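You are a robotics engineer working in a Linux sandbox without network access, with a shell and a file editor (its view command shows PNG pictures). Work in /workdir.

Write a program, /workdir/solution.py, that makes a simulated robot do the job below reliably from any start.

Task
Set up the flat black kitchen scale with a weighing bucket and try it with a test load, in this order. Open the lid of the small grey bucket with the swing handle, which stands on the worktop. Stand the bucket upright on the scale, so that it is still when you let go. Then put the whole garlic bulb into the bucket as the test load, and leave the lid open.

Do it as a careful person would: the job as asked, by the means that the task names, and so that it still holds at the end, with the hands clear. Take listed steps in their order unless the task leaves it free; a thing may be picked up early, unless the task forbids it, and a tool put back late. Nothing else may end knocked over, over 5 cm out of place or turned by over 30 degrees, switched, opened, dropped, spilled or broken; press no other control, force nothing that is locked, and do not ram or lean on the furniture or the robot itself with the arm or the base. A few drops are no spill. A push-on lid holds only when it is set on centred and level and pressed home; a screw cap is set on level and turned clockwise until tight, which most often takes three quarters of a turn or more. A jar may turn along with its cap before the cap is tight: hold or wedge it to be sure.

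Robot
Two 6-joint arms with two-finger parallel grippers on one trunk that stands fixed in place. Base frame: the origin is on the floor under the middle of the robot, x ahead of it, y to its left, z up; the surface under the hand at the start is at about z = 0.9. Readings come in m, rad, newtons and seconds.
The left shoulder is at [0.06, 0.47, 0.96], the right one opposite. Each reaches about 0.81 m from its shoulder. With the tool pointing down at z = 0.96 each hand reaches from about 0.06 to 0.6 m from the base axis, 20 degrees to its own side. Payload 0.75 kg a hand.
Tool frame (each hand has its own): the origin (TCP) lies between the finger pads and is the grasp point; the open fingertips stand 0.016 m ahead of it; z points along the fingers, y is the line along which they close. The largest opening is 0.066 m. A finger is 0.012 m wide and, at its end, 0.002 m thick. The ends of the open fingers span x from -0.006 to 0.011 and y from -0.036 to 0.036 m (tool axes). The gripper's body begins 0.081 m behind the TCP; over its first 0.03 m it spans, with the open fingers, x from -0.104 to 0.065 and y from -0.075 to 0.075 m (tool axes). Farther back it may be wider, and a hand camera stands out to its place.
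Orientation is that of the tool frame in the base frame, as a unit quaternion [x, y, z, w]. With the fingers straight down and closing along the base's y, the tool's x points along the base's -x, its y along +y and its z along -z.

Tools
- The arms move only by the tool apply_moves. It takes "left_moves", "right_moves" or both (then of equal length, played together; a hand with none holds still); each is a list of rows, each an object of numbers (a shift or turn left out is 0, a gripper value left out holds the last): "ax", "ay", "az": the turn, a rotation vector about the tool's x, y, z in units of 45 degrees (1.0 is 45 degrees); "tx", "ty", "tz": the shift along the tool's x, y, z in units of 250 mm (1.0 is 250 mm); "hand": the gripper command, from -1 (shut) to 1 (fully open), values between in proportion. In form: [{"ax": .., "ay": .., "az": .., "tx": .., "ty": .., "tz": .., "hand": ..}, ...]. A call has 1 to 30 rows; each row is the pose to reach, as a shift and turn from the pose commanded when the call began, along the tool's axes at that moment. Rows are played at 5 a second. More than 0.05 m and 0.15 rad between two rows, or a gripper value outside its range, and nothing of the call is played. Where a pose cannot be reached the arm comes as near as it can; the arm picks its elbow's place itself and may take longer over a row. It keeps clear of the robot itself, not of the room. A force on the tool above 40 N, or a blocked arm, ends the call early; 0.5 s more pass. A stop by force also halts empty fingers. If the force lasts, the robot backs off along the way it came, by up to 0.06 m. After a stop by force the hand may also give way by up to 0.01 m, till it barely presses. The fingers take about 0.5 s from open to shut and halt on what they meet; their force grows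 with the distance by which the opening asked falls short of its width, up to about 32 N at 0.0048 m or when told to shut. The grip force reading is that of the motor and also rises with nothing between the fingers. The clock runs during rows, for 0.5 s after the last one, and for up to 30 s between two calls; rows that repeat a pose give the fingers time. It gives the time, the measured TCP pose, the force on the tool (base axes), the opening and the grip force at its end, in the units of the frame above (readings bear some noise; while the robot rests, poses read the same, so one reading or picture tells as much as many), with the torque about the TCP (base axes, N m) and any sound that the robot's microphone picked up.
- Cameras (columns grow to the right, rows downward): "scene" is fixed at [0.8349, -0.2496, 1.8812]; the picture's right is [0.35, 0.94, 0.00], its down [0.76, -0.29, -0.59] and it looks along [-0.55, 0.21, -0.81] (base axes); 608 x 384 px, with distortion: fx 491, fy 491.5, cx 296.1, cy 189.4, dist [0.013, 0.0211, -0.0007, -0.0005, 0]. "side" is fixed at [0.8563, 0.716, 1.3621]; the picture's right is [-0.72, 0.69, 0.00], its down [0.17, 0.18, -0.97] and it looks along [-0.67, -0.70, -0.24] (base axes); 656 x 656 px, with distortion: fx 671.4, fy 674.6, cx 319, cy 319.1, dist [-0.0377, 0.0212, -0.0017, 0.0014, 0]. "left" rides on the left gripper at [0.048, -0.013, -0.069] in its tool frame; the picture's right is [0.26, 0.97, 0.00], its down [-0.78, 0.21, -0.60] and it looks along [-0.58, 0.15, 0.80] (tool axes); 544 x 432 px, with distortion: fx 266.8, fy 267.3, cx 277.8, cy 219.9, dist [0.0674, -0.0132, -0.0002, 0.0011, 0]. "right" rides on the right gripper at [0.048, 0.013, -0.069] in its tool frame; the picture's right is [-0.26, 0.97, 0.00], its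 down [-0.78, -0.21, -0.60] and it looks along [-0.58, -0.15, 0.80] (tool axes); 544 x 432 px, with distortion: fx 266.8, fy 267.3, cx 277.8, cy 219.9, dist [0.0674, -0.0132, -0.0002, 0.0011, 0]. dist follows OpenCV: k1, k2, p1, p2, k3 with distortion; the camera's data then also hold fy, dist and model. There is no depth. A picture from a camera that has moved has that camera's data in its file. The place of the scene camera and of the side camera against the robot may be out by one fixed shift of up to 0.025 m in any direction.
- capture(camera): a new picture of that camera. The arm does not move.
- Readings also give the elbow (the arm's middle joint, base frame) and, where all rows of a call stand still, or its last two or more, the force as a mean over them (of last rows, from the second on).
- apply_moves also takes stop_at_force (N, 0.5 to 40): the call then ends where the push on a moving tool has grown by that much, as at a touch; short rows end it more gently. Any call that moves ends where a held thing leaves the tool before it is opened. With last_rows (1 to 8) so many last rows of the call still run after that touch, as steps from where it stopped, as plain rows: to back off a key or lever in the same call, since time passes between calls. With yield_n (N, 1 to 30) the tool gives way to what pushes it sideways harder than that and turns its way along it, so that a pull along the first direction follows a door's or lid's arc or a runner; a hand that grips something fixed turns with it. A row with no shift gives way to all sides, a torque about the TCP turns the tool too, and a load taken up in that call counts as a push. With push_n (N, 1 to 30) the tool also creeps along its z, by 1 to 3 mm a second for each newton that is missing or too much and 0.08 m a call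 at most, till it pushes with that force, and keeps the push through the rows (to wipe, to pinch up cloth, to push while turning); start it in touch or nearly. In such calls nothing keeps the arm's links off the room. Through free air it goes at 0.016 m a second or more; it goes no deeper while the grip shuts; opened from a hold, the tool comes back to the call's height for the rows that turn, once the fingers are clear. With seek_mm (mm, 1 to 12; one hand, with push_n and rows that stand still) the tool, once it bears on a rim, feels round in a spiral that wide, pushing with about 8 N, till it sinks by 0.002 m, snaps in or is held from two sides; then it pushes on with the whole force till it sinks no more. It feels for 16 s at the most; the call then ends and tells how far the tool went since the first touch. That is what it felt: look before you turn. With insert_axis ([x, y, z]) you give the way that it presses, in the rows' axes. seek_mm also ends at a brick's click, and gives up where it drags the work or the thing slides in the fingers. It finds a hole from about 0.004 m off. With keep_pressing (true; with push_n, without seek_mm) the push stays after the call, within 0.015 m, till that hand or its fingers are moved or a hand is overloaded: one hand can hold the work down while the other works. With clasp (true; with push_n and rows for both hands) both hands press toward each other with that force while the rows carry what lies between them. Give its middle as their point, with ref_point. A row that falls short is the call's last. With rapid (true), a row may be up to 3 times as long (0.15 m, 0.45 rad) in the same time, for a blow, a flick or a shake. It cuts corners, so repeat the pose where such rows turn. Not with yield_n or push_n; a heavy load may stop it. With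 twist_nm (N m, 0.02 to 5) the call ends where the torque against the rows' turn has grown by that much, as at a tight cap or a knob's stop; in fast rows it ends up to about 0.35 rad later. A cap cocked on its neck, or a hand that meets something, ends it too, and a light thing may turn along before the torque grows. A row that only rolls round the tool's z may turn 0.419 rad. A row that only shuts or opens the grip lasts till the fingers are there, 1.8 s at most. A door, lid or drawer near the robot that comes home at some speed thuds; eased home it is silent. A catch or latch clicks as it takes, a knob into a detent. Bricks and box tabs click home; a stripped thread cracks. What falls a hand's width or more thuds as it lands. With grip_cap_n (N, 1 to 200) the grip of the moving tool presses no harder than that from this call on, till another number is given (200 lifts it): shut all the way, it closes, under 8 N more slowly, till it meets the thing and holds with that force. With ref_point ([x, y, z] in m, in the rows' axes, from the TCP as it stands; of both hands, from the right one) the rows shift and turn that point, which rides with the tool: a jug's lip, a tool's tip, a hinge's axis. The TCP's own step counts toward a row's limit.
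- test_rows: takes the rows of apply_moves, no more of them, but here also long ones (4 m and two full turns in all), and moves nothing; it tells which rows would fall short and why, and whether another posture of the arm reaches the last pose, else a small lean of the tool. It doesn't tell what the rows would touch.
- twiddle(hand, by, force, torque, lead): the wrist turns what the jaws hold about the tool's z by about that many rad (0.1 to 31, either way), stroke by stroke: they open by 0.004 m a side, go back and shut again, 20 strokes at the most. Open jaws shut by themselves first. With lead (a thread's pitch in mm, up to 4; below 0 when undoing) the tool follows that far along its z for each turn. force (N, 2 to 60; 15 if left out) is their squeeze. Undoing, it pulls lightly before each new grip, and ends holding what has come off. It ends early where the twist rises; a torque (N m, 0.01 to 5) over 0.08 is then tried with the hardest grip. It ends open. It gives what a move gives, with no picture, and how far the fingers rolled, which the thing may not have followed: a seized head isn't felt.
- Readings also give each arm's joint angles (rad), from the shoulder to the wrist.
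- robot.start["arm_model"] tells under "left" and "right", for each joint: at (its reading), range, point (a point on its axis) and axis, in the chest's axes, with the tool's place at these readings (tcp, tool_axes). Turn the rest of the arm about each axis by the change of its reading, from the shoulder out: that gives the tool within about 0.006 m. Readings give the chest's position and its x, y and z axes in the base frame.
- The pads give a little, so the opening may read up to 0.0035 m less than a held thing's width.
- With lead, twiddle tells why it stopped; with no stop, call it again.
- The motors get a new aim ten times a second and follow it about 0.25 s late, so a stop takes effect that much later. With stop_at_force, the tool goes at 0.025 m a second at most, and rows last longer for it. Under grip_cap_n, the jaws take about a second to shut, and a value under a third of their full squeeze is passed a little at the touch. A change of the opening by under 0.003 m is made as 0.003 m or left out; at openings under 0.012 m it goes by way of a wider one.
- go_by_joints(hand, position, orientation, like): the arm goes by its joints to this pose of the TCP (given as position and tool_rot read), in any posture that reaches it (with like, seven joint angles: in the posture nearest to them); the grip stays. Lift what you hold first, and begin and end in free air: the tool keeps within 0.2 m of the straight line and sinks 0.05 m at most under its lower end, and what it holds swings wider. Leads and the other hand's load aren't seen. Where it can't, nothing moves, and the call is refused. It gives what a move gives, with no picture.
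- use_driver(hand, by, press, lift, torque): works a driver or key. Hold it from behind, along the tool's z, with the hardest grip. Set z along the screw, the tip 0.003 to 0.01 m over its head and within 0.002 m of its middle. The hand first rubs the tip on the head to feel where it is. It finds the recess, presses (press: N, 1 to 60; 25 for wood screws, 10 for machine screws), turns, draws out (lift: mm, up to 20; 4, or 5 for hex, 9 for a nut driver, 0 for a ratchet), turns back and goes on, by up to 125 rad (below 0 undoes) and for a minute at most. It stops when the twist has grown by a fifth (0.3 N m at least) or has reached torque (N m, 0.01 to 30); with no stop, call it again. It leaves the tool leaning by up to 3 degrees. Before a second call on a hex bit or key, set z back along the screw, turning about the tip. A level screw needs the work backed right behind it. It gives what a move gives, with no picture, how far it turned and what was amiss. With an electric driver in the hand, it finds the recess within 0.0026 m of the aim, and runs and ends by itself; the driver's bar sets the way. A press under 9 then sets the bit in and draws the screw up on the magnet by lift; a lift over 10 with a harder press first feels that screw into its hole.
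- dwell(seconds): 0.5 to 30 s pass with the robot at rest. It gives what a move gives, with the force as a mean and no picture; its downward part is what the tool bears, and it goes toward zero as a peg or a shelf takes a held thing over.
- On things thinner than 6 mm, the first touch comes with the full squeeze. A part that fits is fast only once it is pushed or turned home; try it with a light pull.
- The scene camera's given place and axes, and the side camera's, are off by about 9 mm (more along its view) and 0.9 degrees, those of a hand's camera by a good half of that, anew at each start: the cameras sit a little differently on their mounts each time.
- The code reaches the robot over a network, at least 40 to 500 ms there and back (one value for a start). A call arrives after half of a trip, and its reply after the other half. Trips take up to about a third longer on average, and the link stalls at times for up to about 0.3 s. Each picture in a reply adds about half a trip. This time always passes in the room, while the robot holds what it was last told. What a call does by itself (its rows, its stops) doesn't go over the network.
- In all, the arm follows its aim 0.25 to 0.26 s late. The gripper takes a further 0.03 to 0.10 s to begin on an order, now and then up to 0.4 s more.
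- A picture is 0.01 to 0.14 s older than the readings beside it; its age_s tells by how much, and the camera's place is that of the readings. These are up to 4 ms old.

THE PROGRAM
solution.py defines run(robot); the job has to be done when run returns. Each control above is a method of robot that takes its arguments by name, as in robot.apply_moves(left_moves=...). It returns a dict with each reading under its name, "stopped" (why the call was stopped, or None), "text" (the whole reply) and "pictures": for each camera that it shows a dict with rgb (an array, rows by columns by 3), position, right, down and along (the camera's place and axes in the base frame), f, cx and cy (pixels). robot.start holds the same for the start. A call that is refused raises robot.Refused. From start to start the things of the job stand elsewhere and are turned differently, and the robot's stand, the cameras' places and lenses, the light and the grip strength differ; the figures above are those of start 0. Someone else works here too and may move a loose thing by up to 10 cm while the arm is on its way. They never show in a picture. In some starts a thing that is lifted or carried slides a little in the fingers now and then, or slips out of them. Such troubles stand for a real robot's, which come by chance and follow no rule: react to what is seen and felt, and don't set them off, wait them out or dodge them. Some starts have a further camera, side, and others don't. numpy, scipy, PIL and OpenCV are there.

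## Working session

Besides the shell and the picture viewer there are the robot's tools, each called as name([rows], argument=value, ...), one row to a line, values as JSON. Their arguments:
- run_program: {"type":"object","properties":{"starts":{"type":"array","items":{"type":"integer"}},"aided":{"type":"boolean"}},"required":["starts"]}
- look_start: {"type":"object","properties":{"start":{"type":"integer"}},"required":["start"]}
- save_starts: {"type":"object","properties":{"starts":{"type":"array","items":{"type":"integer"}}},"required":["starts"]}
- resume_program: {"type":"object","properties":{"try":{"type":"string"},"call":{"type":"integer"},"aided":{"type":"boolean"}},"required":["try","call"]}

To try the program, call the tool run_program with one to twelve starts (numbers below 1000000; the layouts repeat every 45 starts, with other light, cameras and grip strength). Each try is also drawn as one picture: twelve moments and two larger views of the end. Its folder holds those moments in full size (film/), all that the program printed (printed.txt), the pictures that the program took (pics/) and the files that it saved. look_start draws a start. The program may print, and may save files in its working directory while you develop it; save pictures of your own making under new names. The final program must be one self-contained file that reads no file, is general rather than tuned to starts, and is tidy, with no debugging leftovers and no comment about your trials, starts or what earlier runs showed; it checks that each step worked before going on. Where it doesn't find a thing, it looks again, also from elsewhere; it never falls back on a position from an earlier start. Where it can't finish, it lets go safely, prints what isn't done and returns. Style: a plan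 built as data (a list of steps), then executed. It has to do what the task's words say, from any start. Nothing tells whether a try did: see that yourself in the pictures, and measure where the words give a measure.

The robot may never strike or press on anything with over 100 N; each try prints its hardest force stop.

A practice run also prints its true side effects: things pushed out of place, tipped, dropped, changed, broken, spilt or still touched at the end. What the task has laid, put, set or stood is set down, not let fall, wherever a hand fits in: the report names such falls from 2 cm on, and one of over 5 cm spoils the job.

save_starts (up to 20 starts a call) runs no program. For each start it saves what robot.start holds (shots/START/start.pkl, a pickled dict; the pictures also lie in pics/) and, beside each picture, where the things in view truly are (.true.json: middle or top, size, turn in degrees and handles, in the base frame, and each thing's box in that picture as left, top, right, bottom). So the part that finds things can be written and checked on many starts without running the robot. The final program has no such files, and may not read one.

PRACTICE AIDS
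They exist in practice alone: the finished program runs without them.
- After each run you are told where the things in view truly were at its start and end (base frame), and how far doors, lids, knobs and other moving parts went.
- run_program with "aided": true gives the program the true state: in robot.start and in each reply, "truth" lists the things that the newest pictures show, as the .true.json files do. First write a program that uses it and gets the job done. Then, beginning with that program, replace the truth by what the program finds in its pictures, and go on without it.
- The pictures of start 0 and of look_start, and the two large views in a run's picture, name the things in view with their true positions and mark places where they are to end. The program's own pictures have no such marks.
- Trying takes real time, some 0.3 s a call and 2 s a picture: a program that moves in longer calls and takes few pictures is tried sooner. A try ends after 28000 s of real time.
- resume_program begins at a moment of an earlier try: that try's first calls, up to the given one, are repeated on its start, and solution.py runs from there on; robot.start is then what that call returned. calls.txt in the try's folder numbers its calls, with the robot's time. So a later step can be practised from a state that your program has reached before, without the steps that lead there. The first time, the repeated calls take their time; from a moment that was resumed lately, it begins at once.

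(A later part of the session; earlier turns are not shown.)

View /workdir/view/a.png

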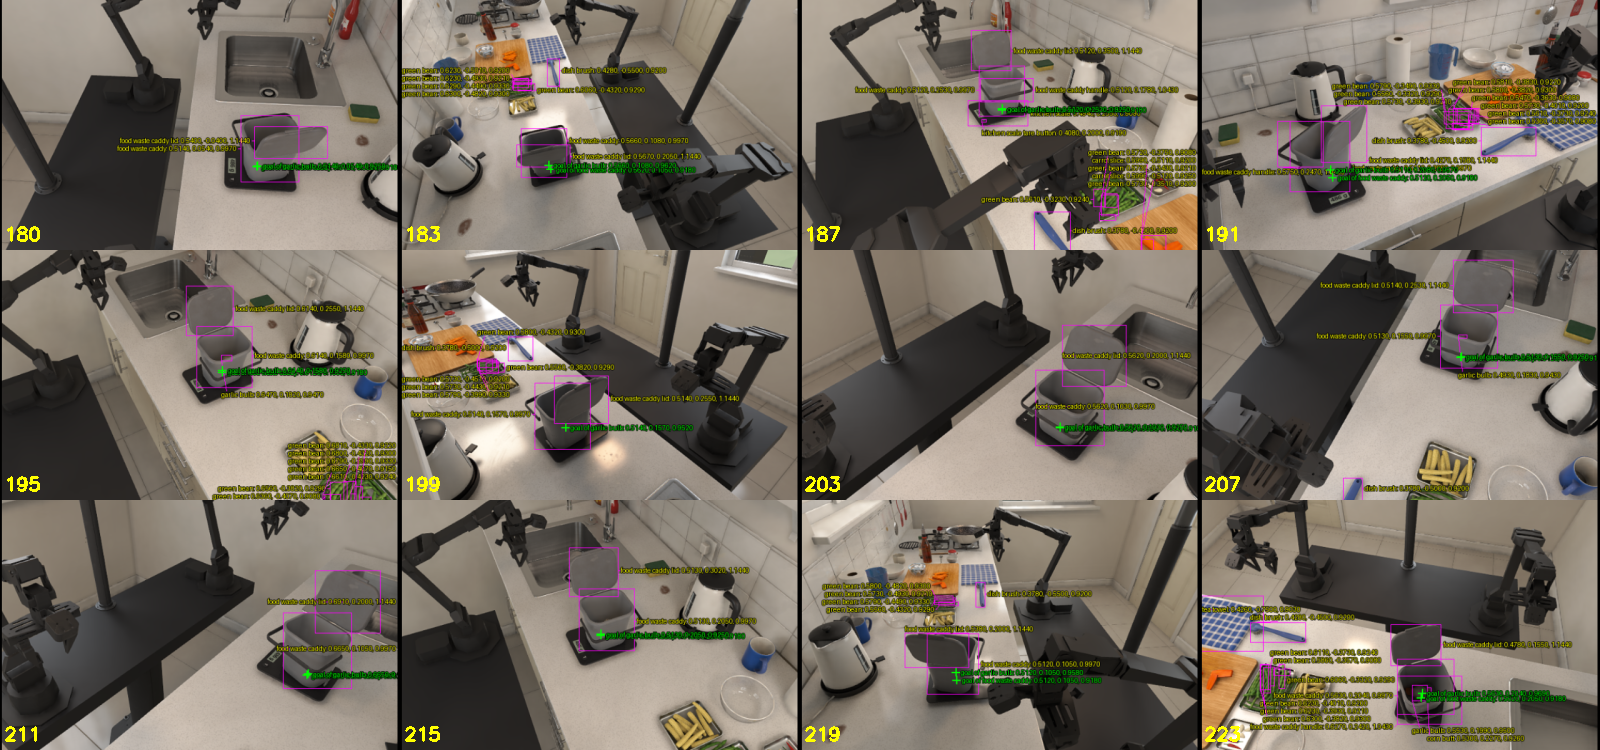

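run_program(starts=[227,230,231,234,238,239,242,246,250,253,262,266])

```text
start 227: the program ran to its end; ended at 370 s after 164 calls; force stops 0; side effects: none; picture: runs/040_start227/film.png
truly, at the start (base frame, m): food waste caddy lid middle [0.539, -0.187, 1.065], turned to -0.0 degrees (shut 0.0, open 108.0); food waste caddy middle [0.539, -0.186, 0.979], turned -18.0 degrees; kitchen scale pan top [0.512, 0.055, 0.918], turned -90.0 degrees; garlic bulb middle [0.397, 0.193, 0.926], turned 136.0 degrees; dish brush middle [0.378, -0.6, 0.92], turned -90.0 degrees; green bean middle [0.556, -0.482, 0.929], turned 22.0 degrees; green bean middle [0.536, -0.507, 0.908], turned 88.0 degrees; green bean middle [0.547, -0.513, 0.908], turned -92.0 degrees; green bean middle [0.561, -0.523, 0.924], turned -152.0 degrees; green bean middle [0.579, -0.499, 0.933], turned 24.0 degrees; baby corn middle [0.57, -0.378, 0.925], turned 19.0 degrees; baby corn middle [0.541, -0.361, 0.911], turned -85.0 degrees; green bean middle [0.565, -0.507, 0.915], turned 126.0 degrees; green bean middle [0.56, -0.504, 0.908], turned 97.0 degrees; baby corn middle [0.578, -0.394, 0.922], turned 12.0 degrees; green bean middle [0.573, -0.543, 0.921], turned 16.0 degrees
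truly, at the end (base frame, m): food waste caddy lid middle [0.514, 0.153, 1.144], turned to 108.0 degrees (shut 0.0, open 108.0); food waste caddy middle [0.512, 0.055, 0.997], turned -1.0 degrees; kitchen scale pan top [0.512, 0.055, 0.918], turned -90.0 degrees; garlic bulb middle [0.52, 0.041, 0.948], turned 66.0 degrees; dish brush middle [0.378, -0.6, 0.92], turned -90.0 degrees; green bean middle [0.556, -0.482, 0.929], turned 22.0 degrees; green bean middle [0.536, -0.507, 0.908], turned 88.0 degrees; green bean middle [0.547, -0.513, 0.908], turned -92.0 degrees; green bean middle [0.561, -0.523, 0.924], turned -152.0 degrees; green bean middle [0.579, -0.499, 0.933], turned 24.0 degrees; baby corn middle [0.57, -0.378, 0.925], turned 19.0 degrees; baby corn middle [0.541, -0.361, 0.911], turned -85.0 degrees; green bean middle [0.565, -0.507, 0.915], turned 126.0 degrees; green bean middle [0.56, -0.504, 0.908], turned 97.0 degrees; baby corn middle [0.578, -0.394, 0.922], turned 12.0 degrees; green bean middle [0.573, -0.543, 0.921], turned 16.0 degrees
truly, parts that move: food waste caddy lid turns from 0 (shut) to 108 (open) degrees: -0 at the start, -0 to 108 on the way, 108 at the end; food waste caddy handle turns from -94 (shut) to 94 (open) degrees: -94 at the start, -94 to 94 on the way, 94 at the end; kitchen scale tare button slides from 0 (shut) to 2 (open) mm: -0 at the start, -0 to -0 on the way, -0 at the end; kettle switch turns from 0 (shut) to 14 (open) degrees: 0 at the start, 0 to 0 on the way, 0 at the end; kettle lid turns from 0 (shut) to 82 (open) degrees: -0 at the start, -0 to -0 on the way, -0 at the end; top kitchen unit drawer slides from 0 (shut) to 643 (open) mm: 0 at the start, 0 to 0 on the way, 0 at the end
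find the things
swing the handle under the tab
spring the lid's catch
open the lid
turn the lid toward a hand that reaches the scale
stand the bucket on the scale
put the garlic into the bucket
check the result and clear the hands

start 230: the program ran to its end; ended at 449 s after 192 calls; force stops 0; side effects: none; picture: runs/040_start230/film.png
truly, at the start (base frame, m): food waste caddy lid middle [0.605, -0.186, 1.065], turned to -0.0 degrees (shut 0.0, open 108.0); food waste caddy middle [0.605, -0.187, 0.979], turned 166.0 degrees; kitchen scale pan top [0.562, 0.005, 0.918], turned -90.0 degrees; garlic bulb middle [0.492, 0.289, 0.926], turned -119.0 degrees; dish brush middle [0.428, -0.65, 0.92], turned -90.0 degrees; food waste caddy handle middle [0.586, -0.259, 1.025], turned to -94.0 degrees (shut -94.0, open 94.0); green bean middle [0.606, -0.532, 0.929], turned 22.0 degrees; baby corn middle [0.591, -0.411, 0.911], turned -85.0 degrees; green bean middle [0.586, -0.557, 0.908], turned 88.0 degrees; baby corn middle [0.62, -0.428, 0.925], turned 19.0 degrees; baby corn middle [0.604, -0.408, 0.917], turned -84.0 degrees; green bean middle [0.597, -0.563, 0.908], turned -92.0 degrees; baby corn middle [0.628, -0.444, 0.922], turned 12.0 degrees; green bean middle [0.611, -0.573, 0.924], turned -152.0 degrees; green bean middle [0.629, -0.549, 0.933], turned 24.0 degrees; baby corn middle [0.617, -0.394, 0.91], turned -62.0 degrees
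truly, at the end (base frame, m): food waste caddy lid middle [0.586, -0.087, 1.144], turned to 108.0 degrees (shut 0.0, open 108.0); food waste caddy middle [0.563, 0.008, 0.997], turned -166.0 degrees; kitchen scale pan top [0.562, 0.005, 0.918], turned -90.0 degrees; garlic bulb middle [0.537, 0.02, 0.938], turned -16.0 degrees; dish brush middle [0.428, -0.65, 0.92], turned -90.0 degrees; green bean middle [0.606, -0.532, 0.929], turned 22.0 degrees; baby corn middle [0.591, -0.411, 0.911], turned -85.0 degrees; green bean middle [0.586, -0.557, 0.908], turned 88.0 degrees; baby corn middle [0.62, -0.428, 0.925], turned 19.0 degrees; baby corn middle [0.604, -0.408, 0.917], turned -84.0 degrees; green bean middle [0.597, -0.563, 0.908], turned -92.0 degrees; baby corn middle [0.628, -0.444, 0.922], turned 12.0 degrees; green bean middle [0.611, -0.573, 0.924], turned -152.0 degrees; green bean middle [0.629, -0.549, 0.933], turned 24.0 degrees; baby corn middle [0.617, -0.394, 0.91], turned -62.0 degrees; green bean middle [0.61, -0.554, 0.908], turned 97.0 degrees
truly, parts that move: food waste caddy lid turns from 0 (shut) to 108 (open) degrees: -0 at the start, -0 to 108 on the way, 108 at the end; food waste caddy handle turns from -94 (shut) to 94 (open) degrees: -94 at the start, -94 to 94 on the way, 94 at the end; kitchen scale tare button slides from 0 (shut) to 2 (open) mm: -0 at the start, -0 to -0 on the way, -0 at the end; kettle lid turns from 0 (shut) to 82 (open) degrees: -0 at the start, -0 to -0 on the way, -0 at the end; kettle switch turns from 0 (shut) to 14 (open) degrees: 0 at the start, 0 to 0 on the way, 0 at the end; tap spout turns from 0 (shut) to 60 (open) degrees: 0 at the start, 0 to 0 on the way, 0 at the end
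find the things
turn the lid's tab toward a hand
swing the handle under the tab
spring the lid's catch
open the lid
turn the lid toward a hand that reaches the scale
stand the bucket on the scale
put the garlic into the bucket
check the result and clear the hands

start 231: the program ran to its end; ended at 284 s after 144 calls; force stops 0; side effects: none; picture: runs/040_start231/film.png
truly, at the start (base frame, m): food waste caddy lid middle [0.385, -0.059, 1.065], turned to -0.0 degrees (shut 0.0, open 108.0); food waste caddy middle [0.385, -0.058, 0.979], turned 1.0 degrees; kitchen scale pan top [0.512, 0.155, 0.918], turned -90.0 degrees; garlic bulb middle [0.525, 0.395, 0.926], turned 40.0 degrees; dish brush middle [0.378, -0.5, 0.92], turned -90.0 degrees; green bean middle [0.536, -0.407, 0.908], turned 88.0 degrees; green bean middle [0.561, -0.423, 0.924], turned -152.0 degrees; green bean middle [0.556, -0.382, 0.929], turned 22.0 degrees; green bean middle [0.547, -0.413, 0.908], turned -92.0 degrees; green bean middle [0.573, -0.451, 0.92], turned 18.0 degrees; green bean middle [0.573, -0.443, 0.921], turned 16.0 degrees; green bean middle [0.579, -0.399, 0.933], turned 24.0 degrees; green bean middle [0.58, -0.432, 0.93], turned -139.0 degrees; green bean middle [0.565, -0.407, 0.915], turned 126.0 degrees; green bean middle [0.581, -0.433, 0.922], turned 12.0 degrees; green bean middle [0.56, -0.404, 0.908], turned 97.0 degrees
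truly, at the end (base frame, m): food waste caddy lid middle [0.512, 0.254, 1.144], turned to 108.0 degrees (shut 0.0, open 108.0); food waste caddy middle [0.511, 0.156, 0.997], turned 0.0 degrees; kitchen scale pan top [0.512, 0.155, 0.918], turned -90.0 degrees; garlic bulb middle [0.521, 0.173, 0.948], turned -58.0 degrees; dish brush middle [0.378, -0.5, 0.92], turned -90.0 degrees; green bean middle [0.536, -0.407, 0.908], turned 88.0 degrees; green bean middle [0.561, -0.423, 0.924], turned -152.0 degrees; green bean middle [0.556, -0.382, 0.929], turned 22.0 degrees; green bean middle [0.547, -0.413, 0.908], turned -92.0 degrees; green bean middle [0.573, -0.451, 0.92], turned 18.0 degrees; green bean middle [0.573, -0.443, 0.921], turned 16.0 degrees; green bean middle [0.579, -0.399, 0.933], turned 24.0 degrees; green bean middle [0.58, -0.432, 0.93], turned -139.0 degrees; green bean middle [0.565, -0.407, 0.915], turned 126.0 degrees; green bean middle [0.581, -0.433, 0.922], turned 12.0 degrees; green bean middle [0.56, -0.404, 0.908], turned 97.0 degrees
truly, parts that move: food waste caddy lid turns from 0 (shut) to 108 (open) degrees: -0 at the start, -0 to 108 on the way, 108 at the end; food waste caddy handle turns from -94 (shut) to 94 (open) degrees: -94 at the start, -94 to 94 on the way, 94 at the end; kitchen scale tare button slides from 0 (shut) to 2 (open) mm: -0 at the start, -0 to -0 on the way, -0 at the end; top kitchen unit drawer slides from 0 (shut) to 643 (open) mm: 0 at the start, 0 to 0 on the way, 0 at the end; kettle lid turns from 0 (shut) to 82 (open) degrees: -0 at the start, -0 to -0 on the way, -0 at the end; kettle switch turns from 0 (shut) to 14 (open) degrees: 0 at the start, 0 to 0 on the way, 0 at the end
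find the things
swing the handle under the tab
spring the lid's catch
open the lid
stand the bucket on the scale
put the garlic into the bucket
check the result and clear the hands

start 234: the program ran to its end; ended at 316 s after 166 calls; force stops 0; side effects: none; picture: runs/040_start234/film.png
truly, at the start (base frame, m): food waste caddy lid middle [0.441, -0.016, 1.065], turned to -0.0 degrees (shut 0.0, open 108.0); food waste caddy middle [0.44, -0.017, 0.979], turned 157.0 degrees; kitchen scale pan top [0.562, 0.205, 0.918], turned -90.0 degrees; garlic bulb middle [0.364, 0.3, 0.926], turned 153.0 degrees; dish brush middle [0.428, -0.45, 0.92], turned -90.0 degrees; green bean middle [0.586, -0.357, 0.908], turned 88.0 degrees; tea towel middle [0.426, -0.75, 0.903], its own corners [[0.312, -0.917, 0.901], [0.317, -0.915, 0.903], [0.316, -0.908, 0.904], [0.316, -0.904, 0.906]], 27% lying open; green bean middle [0.611, -0.373, 0.924], turned -152.0 degrees; green bean middle [0.623, -0.401, 0.92], turned 18.0 degrees; green bean middle [0.597, -0.363, 0.908], turned -92.0 degrees; green bean middle [0.623, -0.393, 0.921], turned 16.0 degrees; green bean middle [0.606, -0.332, 0.929], turned 22.0 degrees; green bean middle [0.622, -0.425, 0.908], turned 175.0 degrees; green bean middle [0.63, -0.382, 0.93], turned -139.0 degrees; green bean middle [0.631, -0.383, 0.922], turned 12.0 degrees; green bean middle [0.61, -0.354, 0.908], turned 97.0 degrees
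truly, at the end (base frame, m): food waste caddy lid middle [0.479, 0.155, 1.144], turned to 108.0 degrees (shut 0.0, open 108.0); food waste caddy middle [0.563, 0.205, 0.997], turned 120.0 degrees; kitchen scale pan top [0.562, 0.205, 0.918], turned -90.0 degrees; garlic bulb middle [0.581, 0.197, 0.949], turned 145.0 degrees; dish brush middle [0.428, -0.45, 0.92], turned -90.0 degrees; green bean middle [0.586, -0.357, 0.908], turned 88.0 degrees; tea towel middle [0.426, -0.75, 0.903], its own corners [[0.312, -0.917, 0.901], [0.317, -0.915, 0.903], [0.316, -0.908, 0.904], [0.316, -0.904, 0.906]], 27% lying open; green bean middle [0.611, -0.373, 0.924], turned -152.0 degrees; green bean middle [0.623, -0.401, 0.92], turned 18.0 degrees; green bean middle [0.597, -0.363, 0.908], turned -92.0 degrees; green bean middle [0.623, -0.393, 0.921], turned 16.0 degrees; green bean middle [0.606, -0.332, 0.929], turned 22.0 degrees; food waste caddy handle middle [0.628, 0.243, 1.043], turned to 94.0 degrees (shut -94.0, open 94.0); green bean middle [0.622, -0.425, 0.908], turned 175.0 degrees; green bean middle [0.63, -0.382, 0.93], turned -139.0 degrees; green bean middle [0.631, -0.383, 0.922], turned 12.0 degrees
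truly, parts that move: food waste caddy lid turns from 0 (shut) to 108 (open) degrees: -0 at the start, -0 to 108 on the way, 108 at the end; food waste caddy handle turns from -94 (shut) to 94 (open) degrees: -94 at the start, -94 to 94 on the way, 94 at the end; kitchen scale tare button slides from 0 (shut) to 2 (open) mm: -0 at the start, -0 to -0 on the way, -0 at the end; top kitchen unit drawer slides from 0 (shut) to 643 (open) mm: 0 at the start, 0 to 0 on the way, 0 at the end; kettle switch turns from 0 (shut) to 14 (open) degrees: 0 at the start, 0 to 0 on the way, 0 at the end; kettle lid turns from 0 (shut) to 82 (open) degrees: -0 at the start, -0 to -0 on the way, -0 at the end
find the things
swing the handle under the tab
spring the lid's catch
open the lid
turn the lid toward a hand that reaches the scale
stand the bucket on the scale
put the garlic into the bucket
check the result and clear the hands

start 238: the program ran to its end; ended at 352 s after 156 calls; force stops 0; side effects: none; picture: runs/040_start238/film.png
truly, at the start (base frame, m): food waste caddy lid middle [0.392, -0.088, 1.065], turned to -0.0 degrees (shut 0.0, open 108.0); food waste caddy middle [0.393, -0.087, 0.979], turned -64.0 degrees; kitchen scale pan top [0.512, 0.155, 0.918], turned -90.0 degrees; garlic bulb middle [0.564, 0.336, 0.926], turned -40.0 degrees; dish brush middle [0.378, -0.5, 0.92], turned -90.0 degrees; green bean middle [0.536, -0.407, 0.908], turned 88.0 degrees; green bean middle [0.561, -0.423, 0.924], turned -152.0 degrees; green bean middle [0.556, -0.382, 0.929], turned 22.0 degrees; green bean middle [0.547, -0.413, 0.908], turned -92.0 degrees; green bean middle [0.573, -0.451, 0.92], turned 18.0 degrees; green bean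 middle [0.573, -0.443, 0.921], turned 16.0 degrees; green bean middle [0.579, -0.399, 0.933], turned 24.0 degrees; green bean middle [0.58, -0.432, 0.93], turned -139.0 degrees; green bean middle [0.565, -0.407, 0.915], turned 126.0 degrees; green bean middle [0.581, -0.433, 0.922], turned 12.0 degrees; green bean middle [0.56, -0.404, 0.908], turned 97.0 degrees
truly, at the end (base frame, m): food waste caddy lid middle [0.58, 0.226, 1.144], turned to 108.0 degrees (shut 0.0, open 108.0); food waste caddy middle [0.512, 0.156, 0.997], turned -45.0 degrees; kitchen scale pan top [0.512, 0.155, 0.918], turned -90.0 degrees; garlic bulb middle [0.547, 0.156, 0.951], turned -114.0 degrees; dish brush middle [0.378, -0.5, 0.92], turned -90.0 degrees; green bean middle [0.536, -0.407, 0.908], turned 88.0 degrees; green bean middle [0.561, -0.423, 0.924], turned -152.0 degrees; green bean middle [0.556, -0.382, 0.929], turned 22.0 degrees; green bean middle [0.547, -0.413, 0.908], turned -92.0 degrees; green bean middle [0.573, -0.451, 0.92], turned 18.0 degrees; green bean middle [0.573, -0.443, 0.921], turned 16.0 degrees; green bean middle [0.579, -0.399, 0.933], turned 24.0 degrees; green bean middle [0.58, -0.432, 0.93], turned -139.0 degrees; green bean middle [0.565, -0.407, 0.915], turned 126.0 degrees; green bean middle [0.56, -0.404, 0.908], turned 97.0 degrees; green bean middle [0.581, -0.433, 0.922], turned 12.0 degrees
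truly, parts that move: food waste caddy lid turns from 0 (shut) to 108 (open) degrees: -0 at the start, -0 to 108 on the way, 108 at the end; food waste caddy handle turns from -94 (shut) to 94 (open) degrees: -94 at the start, -94 to 94 on the way, 94 at the end; kitchen scale tare button slides from 0 (shut) to 2 (open) mm: -0 at the start, -0 to -0 on the way, -0 at the end; kettle switch turns from 0 (shut) to 14 (open) degrees: 0 at the start, 0 to 0 on the way, 0 at the end; top kitchen unit drawer slides from 0 (shut) to 643 (open) mm: 0 at the start, 0 to 0 on the way, 0 at the end; kettle lid turns from 0 (shut) to 82 (open) degrees: -0 at the start, -0 to -0 on the way, -0 at the end
find the things
swing the handle under the tab
spring the lid's catch
open the lid
stand the bucket on the scale
put the garlic into the bucket
check the result and clear the hands

start 239: the program ran to its end; ended at 385 s after 182 calls; force stops 0; side effects: none; picture: runs/040_start239/film.png
truly, at the start (base frame, m): food waste caddy lid middle [0.483, -0.036, 1.065], turned to -0.0 degrees (shut 0.0, open 108.0); food waste caddy middle [0.483, -0.037, 0.979], turned -162.0 degrees; kitchen scale pan top [0.562, 0.205, 0.918], turned -90.0 degrees; garlic bulb middle [0.542, 0.365, 0.926], turned 54.0 degrees; dish brush middle [0.428, -0.45, 0.92], turned -90.0 degrees; green bean middle [0.586, -0.357, 0.908], turned 88.0 degrees; green bean middle [0.611, -0.373, 0.924], turned -152.0 degrees; tea towel middle [0.426, -0.75, 0.903], its own corners [[0.312, -0.917, 0.901], [0.317, -0.915, 0.903], [0.316, -0.908, 0.904], [0.316, -0.904, 0.906]], 27% lying open; green bean middle [0.623, -0.401, 0.92], turned 18.0 degrees; green bean middle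 [0.597, -0.363, 0.908], turned -92.0 degrees; green bean middle [0.623, -0.393, 0.921], turned 16.0 degrees; green bean middle [0.606, -0.332, 0.929], turned 22.0 degrees; green bean middle [0.622, -0.425, 0.908], turned 175.0 degrees; green bean middle [0.63, -0.382, 0.93], turned -139.0 degrees; green bean middle [0.631, -0.383, 0.922], turned 12.0 degrees; green bean middle [0.61, -0.354, 0.908], turned 97.0 degrees
truly, at the end (base frame, m): food waste caddy lid middle [0.537, 0.108, 1.144], turned to 108.0 degrees (shut 0.0, open 108.0); food waste caddy middle [0.563, 0.203, 0.997], turned 165.0 degrees; kitchen scale pan top [0.562, 0.205, 0.918], turned -90.0 degrees; garlic bulb middle [0.579, 0.203, 0.948], turned 76.0 degrees; dish brush middle [0.428, -0.45, 0.92], turned -90.0 degrees; food waste caddy handle middle [0.582, 0.275, 1.043], turned to 94.0 degrees (shut -94.0, open 94.0); green bean middle [0.586, -0.357, 0.908], turned 88.0 degrees; tea towel middle [0.426, -0.75, 0.903], its own corners [[0.312, -0.917, 0.901], [0.317, -0.915, 0.903], [0.316, -0.908, 0.904], [0.316, -0.904, 0.906]], 27% lying open; green bean middle [0.611, -0.373, 0.924], turned -152.0 degrees; green bean middle [0.623, -0.401, 0.92], turned 18.0 degrees; green bean middle [0.597, -0.363, 0.908], turned -92.0 degrees; green bean middle [0.623, -0.393, 0.921], turned 16.0 degrees; green bean middle [0.606, -0.332, 0.929], turned 22.0 degrees; green bean middle [0.622, -0.425, 0.908], turned 175.0 degrees; green bean middle [0.63, -0.382, 0.93], turned -139.0 degrees; green bean middle [0.631, -0.383, 0.922], turned 12.0 degrees
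truly, parts that move: food waste caddy lid turns from 0 (shut) to 108 (open) degrees: -0 at the start, -0 to 108 on the way, 108 at the end; food waste caddy handle turns from -94 (shut) to 94 (open) degrees: -94 at the start, -94 to 94 on the way, 94 at the end; kitchen scale tare button slides from 0 (shut) to 2 (open) mm: -0 at the start, -0 to -0 on the way, -0 at the end; top kitchen unit drawer slides from 0 (shut) to 643 (open) mm: 0 at the start, 0 to 0 on the way, 0 at the end; kettle switch turns from 0 (shut) to 14 (open) degrees: 0 at the start, 0 to 0 on the way, 0 at the end; second kitchen unit drawer slides from 0 (shut) to 643 (open) mm: 0 at the start, 0 to 0 on the way, 0 at the end; kettle lid turns from 0 (shut) to 82 (open) degrees: -0 at the start, -0 to -0 on the way, -0 at the end
find the things
turn the lid's tab toward a hand
swing the handle under the tab
spring the lid's catch
open the lid
turn the lid toward a hand that reaches the scale
stand the bucket on the scale
put the garlic into the bucket
check the result and clear the hands

start 242: the program ran to its end; ended at 316 s after 152 calls; force stops 0; side effects: none; picture: runs/040_start242/film.png
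truly, at the start (base frame, m): food waste caddy lid middle [0.441, -0.067, 1.065], turned to -0.0 degrees (shut 0.0, open 108.0); food waste caddy middle [0.441, -0.066, 0.979], turned 16.0 degrees; kitchen scale pan top [0.562, 0.205, 0.918], turned -90.0 degrees; garlic bulb middle [0.541, 0.401, 0.926], turned 141.0 degrees; dish brush middle [0.428, -0.45, 0.92], turned -90.0 degrees; green bean middle [0.586, -0.357, 0.908], turned 88.0 degrees; tea towel middle [0.426, -0.75, 0.903], its own corners [[0.312, -0.917, 0.901], [0.317, -0.915, 0.903], [0.316, -0.908, 0.904], [0.316, -0.904, 0.906]], 27% lying open; green bean middle [0.611, -0.373, 0.924], turned -152.0 degrees; green bean middle [0.623, -0.401, 0.92], turned 18.0 degrees; green bean middle [0.597, -0.363, 0.908], turned -92.0 degrees; green bean middle [0.623, -0.393, 0.921], turned 16.0 degrees; green bean middle [0.606, -0.332, 0.929], turned 22.0 degrees; green bean middle [0.622, -0.425, 0.908], turned 175.0 degrees; green bean middle [0.63, -0.382, 0.93], turned -139.0 degrees; green bean middle [0.631, -0.383, 0.922], turned 12.0 degrees; green bean middle [0.61, -0.354, 0.908], turned 97.0 degrees
truly, at the end (base frame, m): food waste caddy lid middle [0.565, 0.308, 1.144], turned to 108.0 degrees (shut 0.0, open 108.0); food waste caddy middle [0.565, 0.21, 0.997], turned 0.0 degrees; kitchen scale pan top [0.562, 0.205, 0.918], turned -90.0 degrees; garlic bulb middle [0.564, 0.241, 0.947], turned 49.0 degrees; dish brush middle [0.428, -0.45, 0.92], turned -90.0 degrees; green bean middle [0.586, -0.357, 0.908], turned 88.0 degrees; tea towel middle [0.426, -0.75, 0.903], its own corners [[0.312, -0.917, 0.901], [0.317, -0.915, 0.903], [0.316, -0.908, 0.904], [0.316, -0.904, 0.906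]], 27% lying open; green bean middle [0.611, -0.373, 0.924], turned -152.0 degrees; green bean middle [0.623, -0.401, 0.92], turned 18.0 degrees; green bean middle [0.597, -0.363, 0.908], turned -92.0 degrees; green bean middle [0.623, -0.393, 0.921], turned 16.0 degrees; green bean middle [0.606, -0.332, 0.929], turned 22.0 degrees; green bean middle [0.622, -0.425, 0.908], turned 175.0 degrees; green bean middle [0.63, -0.382, 0.93], turned -139.0 degrees; green bean middle [0.631, -0.383, 0.922], turned 12.0 degrees; green bean middle [0.61, -0.354, 0.908], turned 97.0 degrees
truly, parts that move: food waste caddy lid turns from 0 (shut) to 108 (open) degrees: -0 at the start, -0 to 108 on the way, 108 at the end; food waste caddy handle turns from -94 (shut) to 94 (open) degrees: -94 at the start, -94 to 94 on the way, 94 at the end; kitchen scale tare button slides from 0 (shut) to 2 (open) mm: -0 at the start, -0 to -0 on the way, -0 at the end; top kitchen unit drawer slides from 0 (shut) to 643 (open) mm: 0 at the start, 0 to 0 on the way, 0 at the end; kettle lid turns from 0 (shut) to 82 (open) degrees: -0 at the start, -0 to -0 on the way, -0 at the end; kettle switch turns from 0 (shut) to 14 (open) degrees: 0 at the start, 0 to 0 on the way, 0 at the end
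find the things
swing the handle under the tab
spring the lid's catch
open the lid
stand the bucket on the scale
put the garlic into the bucket
check the result and clear the hands

start 246: the program ran to its end; ended at 340 s after 174 calls; force stops 0; side effects: none; picture: runs/040_start246/film.png
truly, at the start (base frame, m): food waste caddy lid middle [0.513, -0.205, 1.065], turned to -0.0 degrees (shut 0.0, open 108.0); food waste caddy middle [0.513, -0.204, 0.979], turned 7.0 degrees; kitchen scale pan top [0.562, 0.005, 0.918], turned -90.0 degrees; garlic bulb middle [0.393, 0.249, 0.926], turned -6.0 degrees; dish brush middle [0.428, -0.65, 0.92], turned -90.0 degrees; baby corn middle [0.591, -0.411, 0.911], turned -85.0 degrees; green bean middle [0.606, -0.532, 0.929], turned 22.0 degrees; green bean middle [0.586, -0.557, 0.908], turned 88.0 degrees; baby corn middle [0.62, -0.428, 0.925], turned 19.0 degrees; baby corn middle [0.604, -0.408, 0.917], turned -84.0 degrees; green bean middle [0.597, -0.563, 0.908], turned -92.0 degrees; baby corn middle [0.628, -0.444, 0.922], turned 12.0 degrees; green bean middle [0.611, -0.573, 0.924], turned -152.0 degrees; green bean middle [0.629, -0.549, 0.933], turned 24.0 degrees; baby corn middle [0.617, -0.394, 0.91], turned -62.0 degrees; green bean middle [0.61, -0.554, 0.908], turned 97.0 degrees
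truly, at the end (base frame, m): food waste caddy lid middle [0.634, -0.064, 1.144], turned to 108.0 degrees (shut 0.0, open 108.0); food waste caddy middle [0.565, 0.005, 0.997], turned -135.0 degrees; kitchen scale pan top [0.562, 0.005, 0.918], turned -90.0 degrees; garlic bulb middle [0.575, 0.027, 0.948], turned 53.0 degrees; dish brush middle [0.428, -0.65, 0.92], turned -90.0 degrees; baby corn middle [0.591, -0.411, 0.911], turned -85.0 degrees; green bean middle [0.606, -0.532, 0.929], turned 22.0 degrees; green bean middle [0.586, -0.557, 0.908], turned 88.0 degrees; baby corn middle [0.62, -0.428, 0.925], turned 19.0 degrees; baby corn middle [0.604, -0.408, 0.917], turned -84.0 degrees; baby corn middle [0.628, -0.444, 0.922], turned 12.0 degrees; green bean middle [0.597, -0.563, 0.908], turned -92.0 degrees; green bean middle [0.611, -0.573, 0.924], turned -152.0 degrees; green bean middle [0.629, -0.549, 0.933], turned 24.0 degrees; baby corn middle [0.617, -0.394, 0.91], turned -62.0 degrees; green bean middle [0.61, -0.554, 0.908], turned 97.0 degrees
truly, parts that move: food waste caddy lid turns from 0 (shut) to 108 (open) degrees: -0 at the start, -0 to 108 on the way, 108 at the end; food waste caddy handle turns from -94 (shut) to 94 (open) degrees: -94 at the start, -94 to 94 on the way, 94 at the end; kitchen scale tare button slides from 0 (shut) to 2 (open) mm: -0 at the start, -0 to -0 on the way, -0 at the end; top kitchen unit drawer slides from 0 (shut) to 643 (open) mm: 0 at the start, 0 to 0 on the way, 0 at the end; kettle switch turns from 0 (shut) to 14 (open) degrees: 0 at the start, 0 to 0 on the way, 0 at the end; kettle lid turns from 0 (shut) to 82 (open) degrees: -0 at the start, -0 to -0 on the way, -0 at the end
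find the things
swing the handle under the tab
spring the lid's catch
open the lid
turn the lid toward a hand that reaches the scale
stand the bucket on the scale
put the garlic into the bucket
check the result and clear the hands

start 250: the program ran to its end; ended at 345 s after 171 calls; force stops 0; side effects: none; picture: runs/040_start250/film.png
truly, at the start (base frame, m): food waste caddy lid middle [0.52, 0.013, 1.065], turned to -0.0 degrees (shut 0.0, open 108.0); food waste caddy middle [0.52, 0.014, 0.979], turned -15.0 degrees; kitchen scale pan top [0.512, 0.205, 0.918], turned -90.0 degrees; garlic bulb middle [0.376, 0.346, 0.926], turned -40.0 degrees; dish brush middle [0.378, -0.45, 0.92], turned -90.0 degrees; green bean middle [0.536, -0.357, 0.908], turned 88.0 degrees; green bean middle [0.561, -0.373, 0.924], turned -152.0 degrees; green bean middle [0.573, -0.401, 0.92], turned 18.0 degrees; green bean middle [0.573, -0.393, 0.921], turned 16.0 degrees; green bean middle [0.547, -0.363, 0.908], turned -92.0 degrees; green bean middle [0.556, -0.332, 0.929], turned 22.0 degrees; green bean middle [0.58, -0.382, 0.93], turned -139.0 degrees; green bean middle [0.572, -0.425, 0.908], turned 175.0 degrees; green bean middle [0.581, -0.383, 0.922], turned 12.0 degrees; green bean middle [0.579, -0.349, 0.933], turned 24.0 degrees; green bean middle [0.565, -0.357, 0.915], turned 126.0 degrees
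truly, at the end (base frame, m): food waste caddy lid middle [0.514, 0.302, 1.144], turned to 108.0 degrees (shut 0.0, open 108.0); food waste caddy middle [0.513, 0.205, 0.997], turned 0.0 degrees; kitchen scale pan top [0.512, 0.205, 0.918], turned -90.0 degrees; garlic bulb middle [0.527, 0.193, 0.948], turned -42.0 degrees; dish brush middle [0.378, -0.45, 0.92], turned -90.0 degrees; green bean middle [0.536, -0.357, 0.908], turned 88.0 degrees; green bean middle [0.561, -0.373, 0.924], turned -152.0 degrees; green bean middle [0.573, -0.401, 0.92], turned 18.0 degrees; green bean middle [0.573, -0.393, 0.921], turned 16.0 degrees; green bean middle [0.547, -0.363, 0.908], turned -92.0 degrees; green bean middle [0.556, -0.332, 0.929], turned 22.0 degrees; green bean middle [0.58, -0.382, 0.93], turned -139.0 degrees; green bean middle [0.572, -0.425, 0.908], turned 175.0 degrees; green bean middle [0.581, -0.383, 0.922], turned 12.0 degrees; green bean middle [0.579, -0.349, 0.933], turned 24.0 degrees; green bean middle [0.565, -0.357, 0.915], turned 126.0 degrees
truly, parts that move: food waste caddy lid turns from 0 (shut) to 108 (open) degrees: -0 at the start, -0 to 108 on the way, 108 at the end; food waste caddy handle turns from -94 (shut) to 94 (open) degrees: -94 at the start, -94 to 94 on the way, 94 at the end; kitchen scale tare button slides from 0 (shut) to 2 (open) mm: -0 at the start, -0 to -0 on the way, -0 at the end; kettle switch turns from 0 (shut) to 14 (open) degrees: 0 at the start, 0 to 0 on the way, 0 at the end; top kitchen unit drawer slides from 0 (shut) to 643 (open) mm: 0 at the start, 0 to 0 on the way, 0 at the end; kettle lid turns from 0 (shut) to 82 (open) degrees: -0 at the start, -0 to -0 on the way, -0 at the end
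find the things
turn the lid's tab toward a hand
swing the handle under the tab
spring the lid's catch
open the lid
stand the bucket on the scale
put the garlic into the bucket
check the result and clear the hands

start 253: the program ran to its end; ended at 380 s after 172 calls; force stops 0; side effects: none; picture: runs/040_start253/film.png
truly, at the start (base frame, m): food waste caddy lid middle [0.445, -0.071, 1.065], turned to -0.0 degrees (shut 0.0, open 108.0); food waste caddy middle [0.446, -0.071, 0.979], turned -97.0 degrees; kitchen scale pan top [0.512, 0.155, 0.918], turned -90.0 degrees; garlic bulb middle [0.473, 0.346, 0.926], turned -112.0 degrees; dish brush middle [0.378, -0.5, 0.92], turned -90.0 degrees; green bean middle [0.536, -0.407, 0.908], turned 88.0 degrees; green bean middle [0.561, -0.423, 0.924], turned -152.0 degrees; green bean middle [0.556, -0.382, 0.929], turned 22.0 degrees; green bean middle [0.547, -0.413, 0.908], turned -92.0 degrees; green bean middle [0.573, -0.451, 0.92], turned 18.0 degrees; green bean middle [0.573, -0.443, 0.921], turned 16.0 degrees; green bean middle [0.579, -0.399, 0.933], turned 24.0 degrees; green bean middle [0.58, -0.432, 0.93], turned -139.0 degrees; green bean middle [0.565, -0.407, 0.915], turned 126.0 degrees; green bean middle [0.581, -0.433, 0.922], turned 12.0 degrees; green bean middle [0.56, -0.404, 0.908], turned 97.0 degrees
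truly, at the end (base frame, m): food waste caddy lid middle [0.508, 0.251, 1.144], turned to 108.0 degrees (shut 0.0, open 108.0); food waste caddy middle [0.508, 0.153, 0.997], turned 0.0 degrees; kitchen scale pan top [0.512, 0.155, 0.918], turned -90.0 degrees; garlic bulb middle [0.499, 0.182, 0.942], turned -133.0 degrees; dish brush middle [0.378, -0.5, 0.92], turned -90.0 degrees; green bean middle [0.536, -0.407, 0.908], turned 88.0 degrees; green bean middle [0.556, -0.382, 0.929], turned 22.0 degrees; green bean middle [0.561, -0.423, 0.924], turned -152.0 degrees; green bean middle [0.547, -0.413, 0.908], turned -92.0 degrees; green bean middle [0.573, -0.451, 0.92], turned 18.0 degrees; green bean middle [0.573, -0.443, 0.921], turned 16.0 degrees; green bean middle [0.579, -0.399, 0.933], turned 24.0 degrees; green bean middle [0.58, -0.432, 0.93], turned -139.0 degrees; green bean middle [0.565, -0.407, 0.915], turned 126.0 degrees; green bean middle [0.56, -0.404, 0.908], turned 97.0 degrees; green bean middle [0.581, -0.433, 0.922], turned 12.0 degrees
truly, parts that move: food waste caddy lid turns from 0 (shut) to 108 (open) degrees: -0 at the start, -0 to 108 on the way, 108 at the end; food waste caddy handle turns from -94 (shut) to 94 (open) degrees: -94 at the start, -94 to 94 on the way, 94 at the end; kitchen scale tare button slides from 0 (shut) to 2 (open) mm: -0 at the start, -0 to -0 on the way, -0 at the end; kettle switch turns from 0 (shut) to 14 (open) degrees: 0 at the start, 0 to 0 on the way, 0 at the end; kettle lid turns from 0 (shut) to 82 (open) degrees: -0 at the start, -0 to -0 on the way, -0 at the end
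find the things
swing the handle under the tab
spring the lid's catch
open the lid
turn the lid toward a hand that reaches the scale
stand the bucket on the scale
put the garlic into the bucket
check the result and clear the hands

start 262: the program ran to its end; ended at 414 s after 210 calls; force stops 0; side effects: none; picture: runs/040_start262/film.png
truly, at the start (base frame, m): food waste caddy lid middle [0.639, -0.211, 1.065], turned to -0.0 degrees (shut 0.0, open 108.0); food waste caddy middle [0.638, -0.212, 0.979], turned 135.0 degrees; kitchen scale pan top [0.562, 0.005, 0.918], turned -90.0 degrees; garlic bulb middle [0.454, 0.158, 0.926], turned 74.0 degrees; dish brush middle [0.428, -0.65, 0.92], turned -90.0 degrees; food waste caddy handle middle [0.584, -0.264, 1.025], turned to -94.0 degrees (shut -94.0, open 94.0); baby corn middle [0.591, -0.411, 0.911], turned -85.0 degrees; green bean middle [0.606, -0.532, 0.929], turned 22.0 degrees; green bean middle [0.586, -0.557, 0.908], turned 88.0 degrees; baby corn middle [0.62, -0.428, 0.925], turned 19.0 degrees; baby corn middle [0.604, -0.408, 0.917], turned -84.0 degrees; green bean middle [0.597, -0.563, 0.908], turned -92.0 degrees; baby corn middle [0.628, -0.444, 0.922], turned 12.0 degrees; green bean middle [0.611, -0.573, 0.924], turned -152.0 degrees; green bean middle [0.629, -0.549, 0.933], turned 24.0 degrees; baby corn middle [0.617, -0.394, 0.91], turned -62.0 degrees
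truly, at the end (base frame, m): food waste caddy lid middle [0.588, -0.088, 1.144], turned to 108.0 degrees (shut 0.0, open 108.0); food waste caddy middle [0.563, 0.007, 0.997], turned -166.0 degrees; kitchen scale pan top [0.562, 0.005, 0.918], turned -90.0 degrees; garlic bulb middle [0.546, -0.002, 0.948], turned 161.0 degrees; dish brush middle [0.428, -0.65, 0.92], turned -90.0 degrees; baby corn middle [0.591, -0.411, 0.911], turned -85.0 degrees; green bean middle [0.606, -0.532, 0.929], turned 22.0 degrees; green bean middle [0.586, -0.557, 0.908], turned 88.0 degrees; baby corn middle [0.62, -0.428, 0.925], turned 19.0 degrees; baby corn middle [0.604, -0.408, 0.917], turned -84.0 degrees; green bean middle [0.597, -0.563, 0.908], turned -92.0 degrees; baby corn middle [0.628, -0.444, 0.922], turned 12.0 degrees; green bean middle [0.611, -0.573, 0.924], turned -152.0 degrees; green bean middle [0.629, -0.549, 0.933], turned 24.0 degrees; baby corn middle [0.617, -0.394, 0.91], turned -62.0 degrees; green bean middle [0.61, -0.554, 0.908], turned 97.0 degrees
truly, parts that move: food waste caddy lid turns from 0 (shut) to 108 (open) degrees: -0 at the start, -0 to 108 on the way, 108 at the end; food waste caddy handle turns from -94 (shut) to 94 (open) degrees: -94 at the start, -94 to 94 on the way, 94 at the end; kitchen scale tare button slides from 0 (shut) to 2 (open) mm: -0 at the start, -0 to -0 on the way, -0 at the end; kettle switch turns from 0 (shut) to 14 (open) degrees: 0 at the start, 0 to 0 on the way, 0 at the end; kettle lid turns from 0 (shut) to 82 (open) degrees: -0 at the start, -0 to -0 on the way, -0 at the end
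find the things
turn the lid's tab toward a hand
swing the handle under the tab
spring the lid's catch
  the lid's catch still holds
find the things
spring the lid's catch
open the lid
turn the lid toward a hand that reaches the scale
stand the bucket on the scale
put the garlic into the bucket
check the result and clear the hands

start 266: the program ran to its end; ended at 344 s after 150 calls; force stops 0; side effects: none; picture: runs/040_start266/film.png
truly, at the start (base frame, m): food waste caddy lid middle [0.488, -0.095, 1.065], turned to -0.0 degrees (shut 0.0, open 108.0); food waste caddy middle [0.488, -0.094, 0.979], turned 0.0 degrees; kitchen scale pan top [0.512, 0.155, 0.918], turned -90.0 degrees; garlic bulb middle [0.539, 0.297, 0.926], turned 30.0 degrees; dish brush middle [0.378, -0.5, 0.92], turned -90.0 degrees; green bean middle [0.536, -0.407, 0.908], turned 88.0 degrees; green bean middle [0.561, -0.423, 0.924], turned -152.0 degrees; green bean middle [0.556, -0.382, 0.929], turned 22.0 degrees; green bean middle [0.547, -0.413, 0.908], turned -92.0 degrees; green bean middle [0.573, -0.451, 0.92], turned 18.0 degrees; green bean middle [0.573, -0.443, 0.921], turned 16.0 degrees; green bean middle [0.579, -0.399, 0.933], turned 24.0 degrees; green bean middle [0.58, -0.432, 0.93], turned -139.0 degrees; green bean middle [0.565, -0.407, 0.915], turned 126.0 degrees; green bean middle [0.581, -0.433, 0.922], turned 12.0 degrees; green bean middle [0.56, -0.404, 0.908], turned 97.0 degrees
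truly, at the end (base frame, m): food waste caddy lid middle [0.512, 0.251, 1.144], turned to 108.0 degrees (shut 0.0, open 108.0); food waste caddy middle [0.512, 0.154, 0.997], turned 0.0 degrees; kitchen scale pan top [0.512, 0.155, 0.918], turned -90.0 degrees; garlic bulb middle [0.495, 0.182, 0.943], turned 177.0 degrees; dish brush middle [0.378, -0.5, 0.92], turned -90.0 degrees; green bean middle [0.536, -0.407, 0.908], turned 88.0 degrees; green bean middle [0.561, -0.423, 0.924], turned -152.0 degrees; green bean middle [0.556, -0.382, 0.929], turned 22.0 degrees; green bean middle [0.547, -0.413, 0.908], turned -92.0 degrees; green bean middle [0.573, -0.451, 0.92], turned 18.0 degrees; green bean middle [0.573, -0.443, 0.921], turned 16.0 degrees; green bean middle [0.579, -0.399, 0.933], turned 24.0 degrees; green bean middle [0.58, -0.432, 0.93], turned -139.0 degrees; green bean middle [0.565, -0.407, 0.915], turned 126.0 degrees; green bean middle [0.581, -0.433, 0.922], turned 12.0 degrees; green bean middle [0.56, -0.404, 0.908], turned 97.0 degrees
truly, parts that move: food waste caddy lid turns from 0 (shut) to 108 (open) degrees: -0 at the start, -0 to 108 on the way, 108 at the end; food waste caddy handle turns from -94 (shut) to 94 (open) degrees: -94 at the start, -94 to 94 on the way, 94 at the end; kitchen scale tare button slides from 0 (shut) to 2 (open) mm: -0 at the start, -0 to -0 on the way, -0 at the end; kettle switch turns from 0 (shut) to 14 (open) degrees: 0 at the start, 0 to 0 on the way, 0 at the end; kettle lid turns from 0 (shut) to 82 (open) degrees: -0 at the start, -0 to -0 on the way, -0 at the end
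find the things
swing the handle under the tab
spring the lid's catch
open the lid
stand the bucket on the scale
put the garlic into the bucket
check the result and clear the hands
```

```bash
cd /workdir && cmp solution.py exp/final_039.py && echo unchanged; grep -H '^  ' runs/039_*/printed.txt runs/040_*/printed.txt; grep -c -i 'not done' runs/039_*/printed.txt runs/040_*/printed.txt | grep -v ':0'; grep -n -i 'truth\|open(\|pickle\|\.save\|imwrite' solution.py; echo checked
```

```text
unchanged
runs/040_start262/printed.txt:  the lid's catch still holds
checked
```

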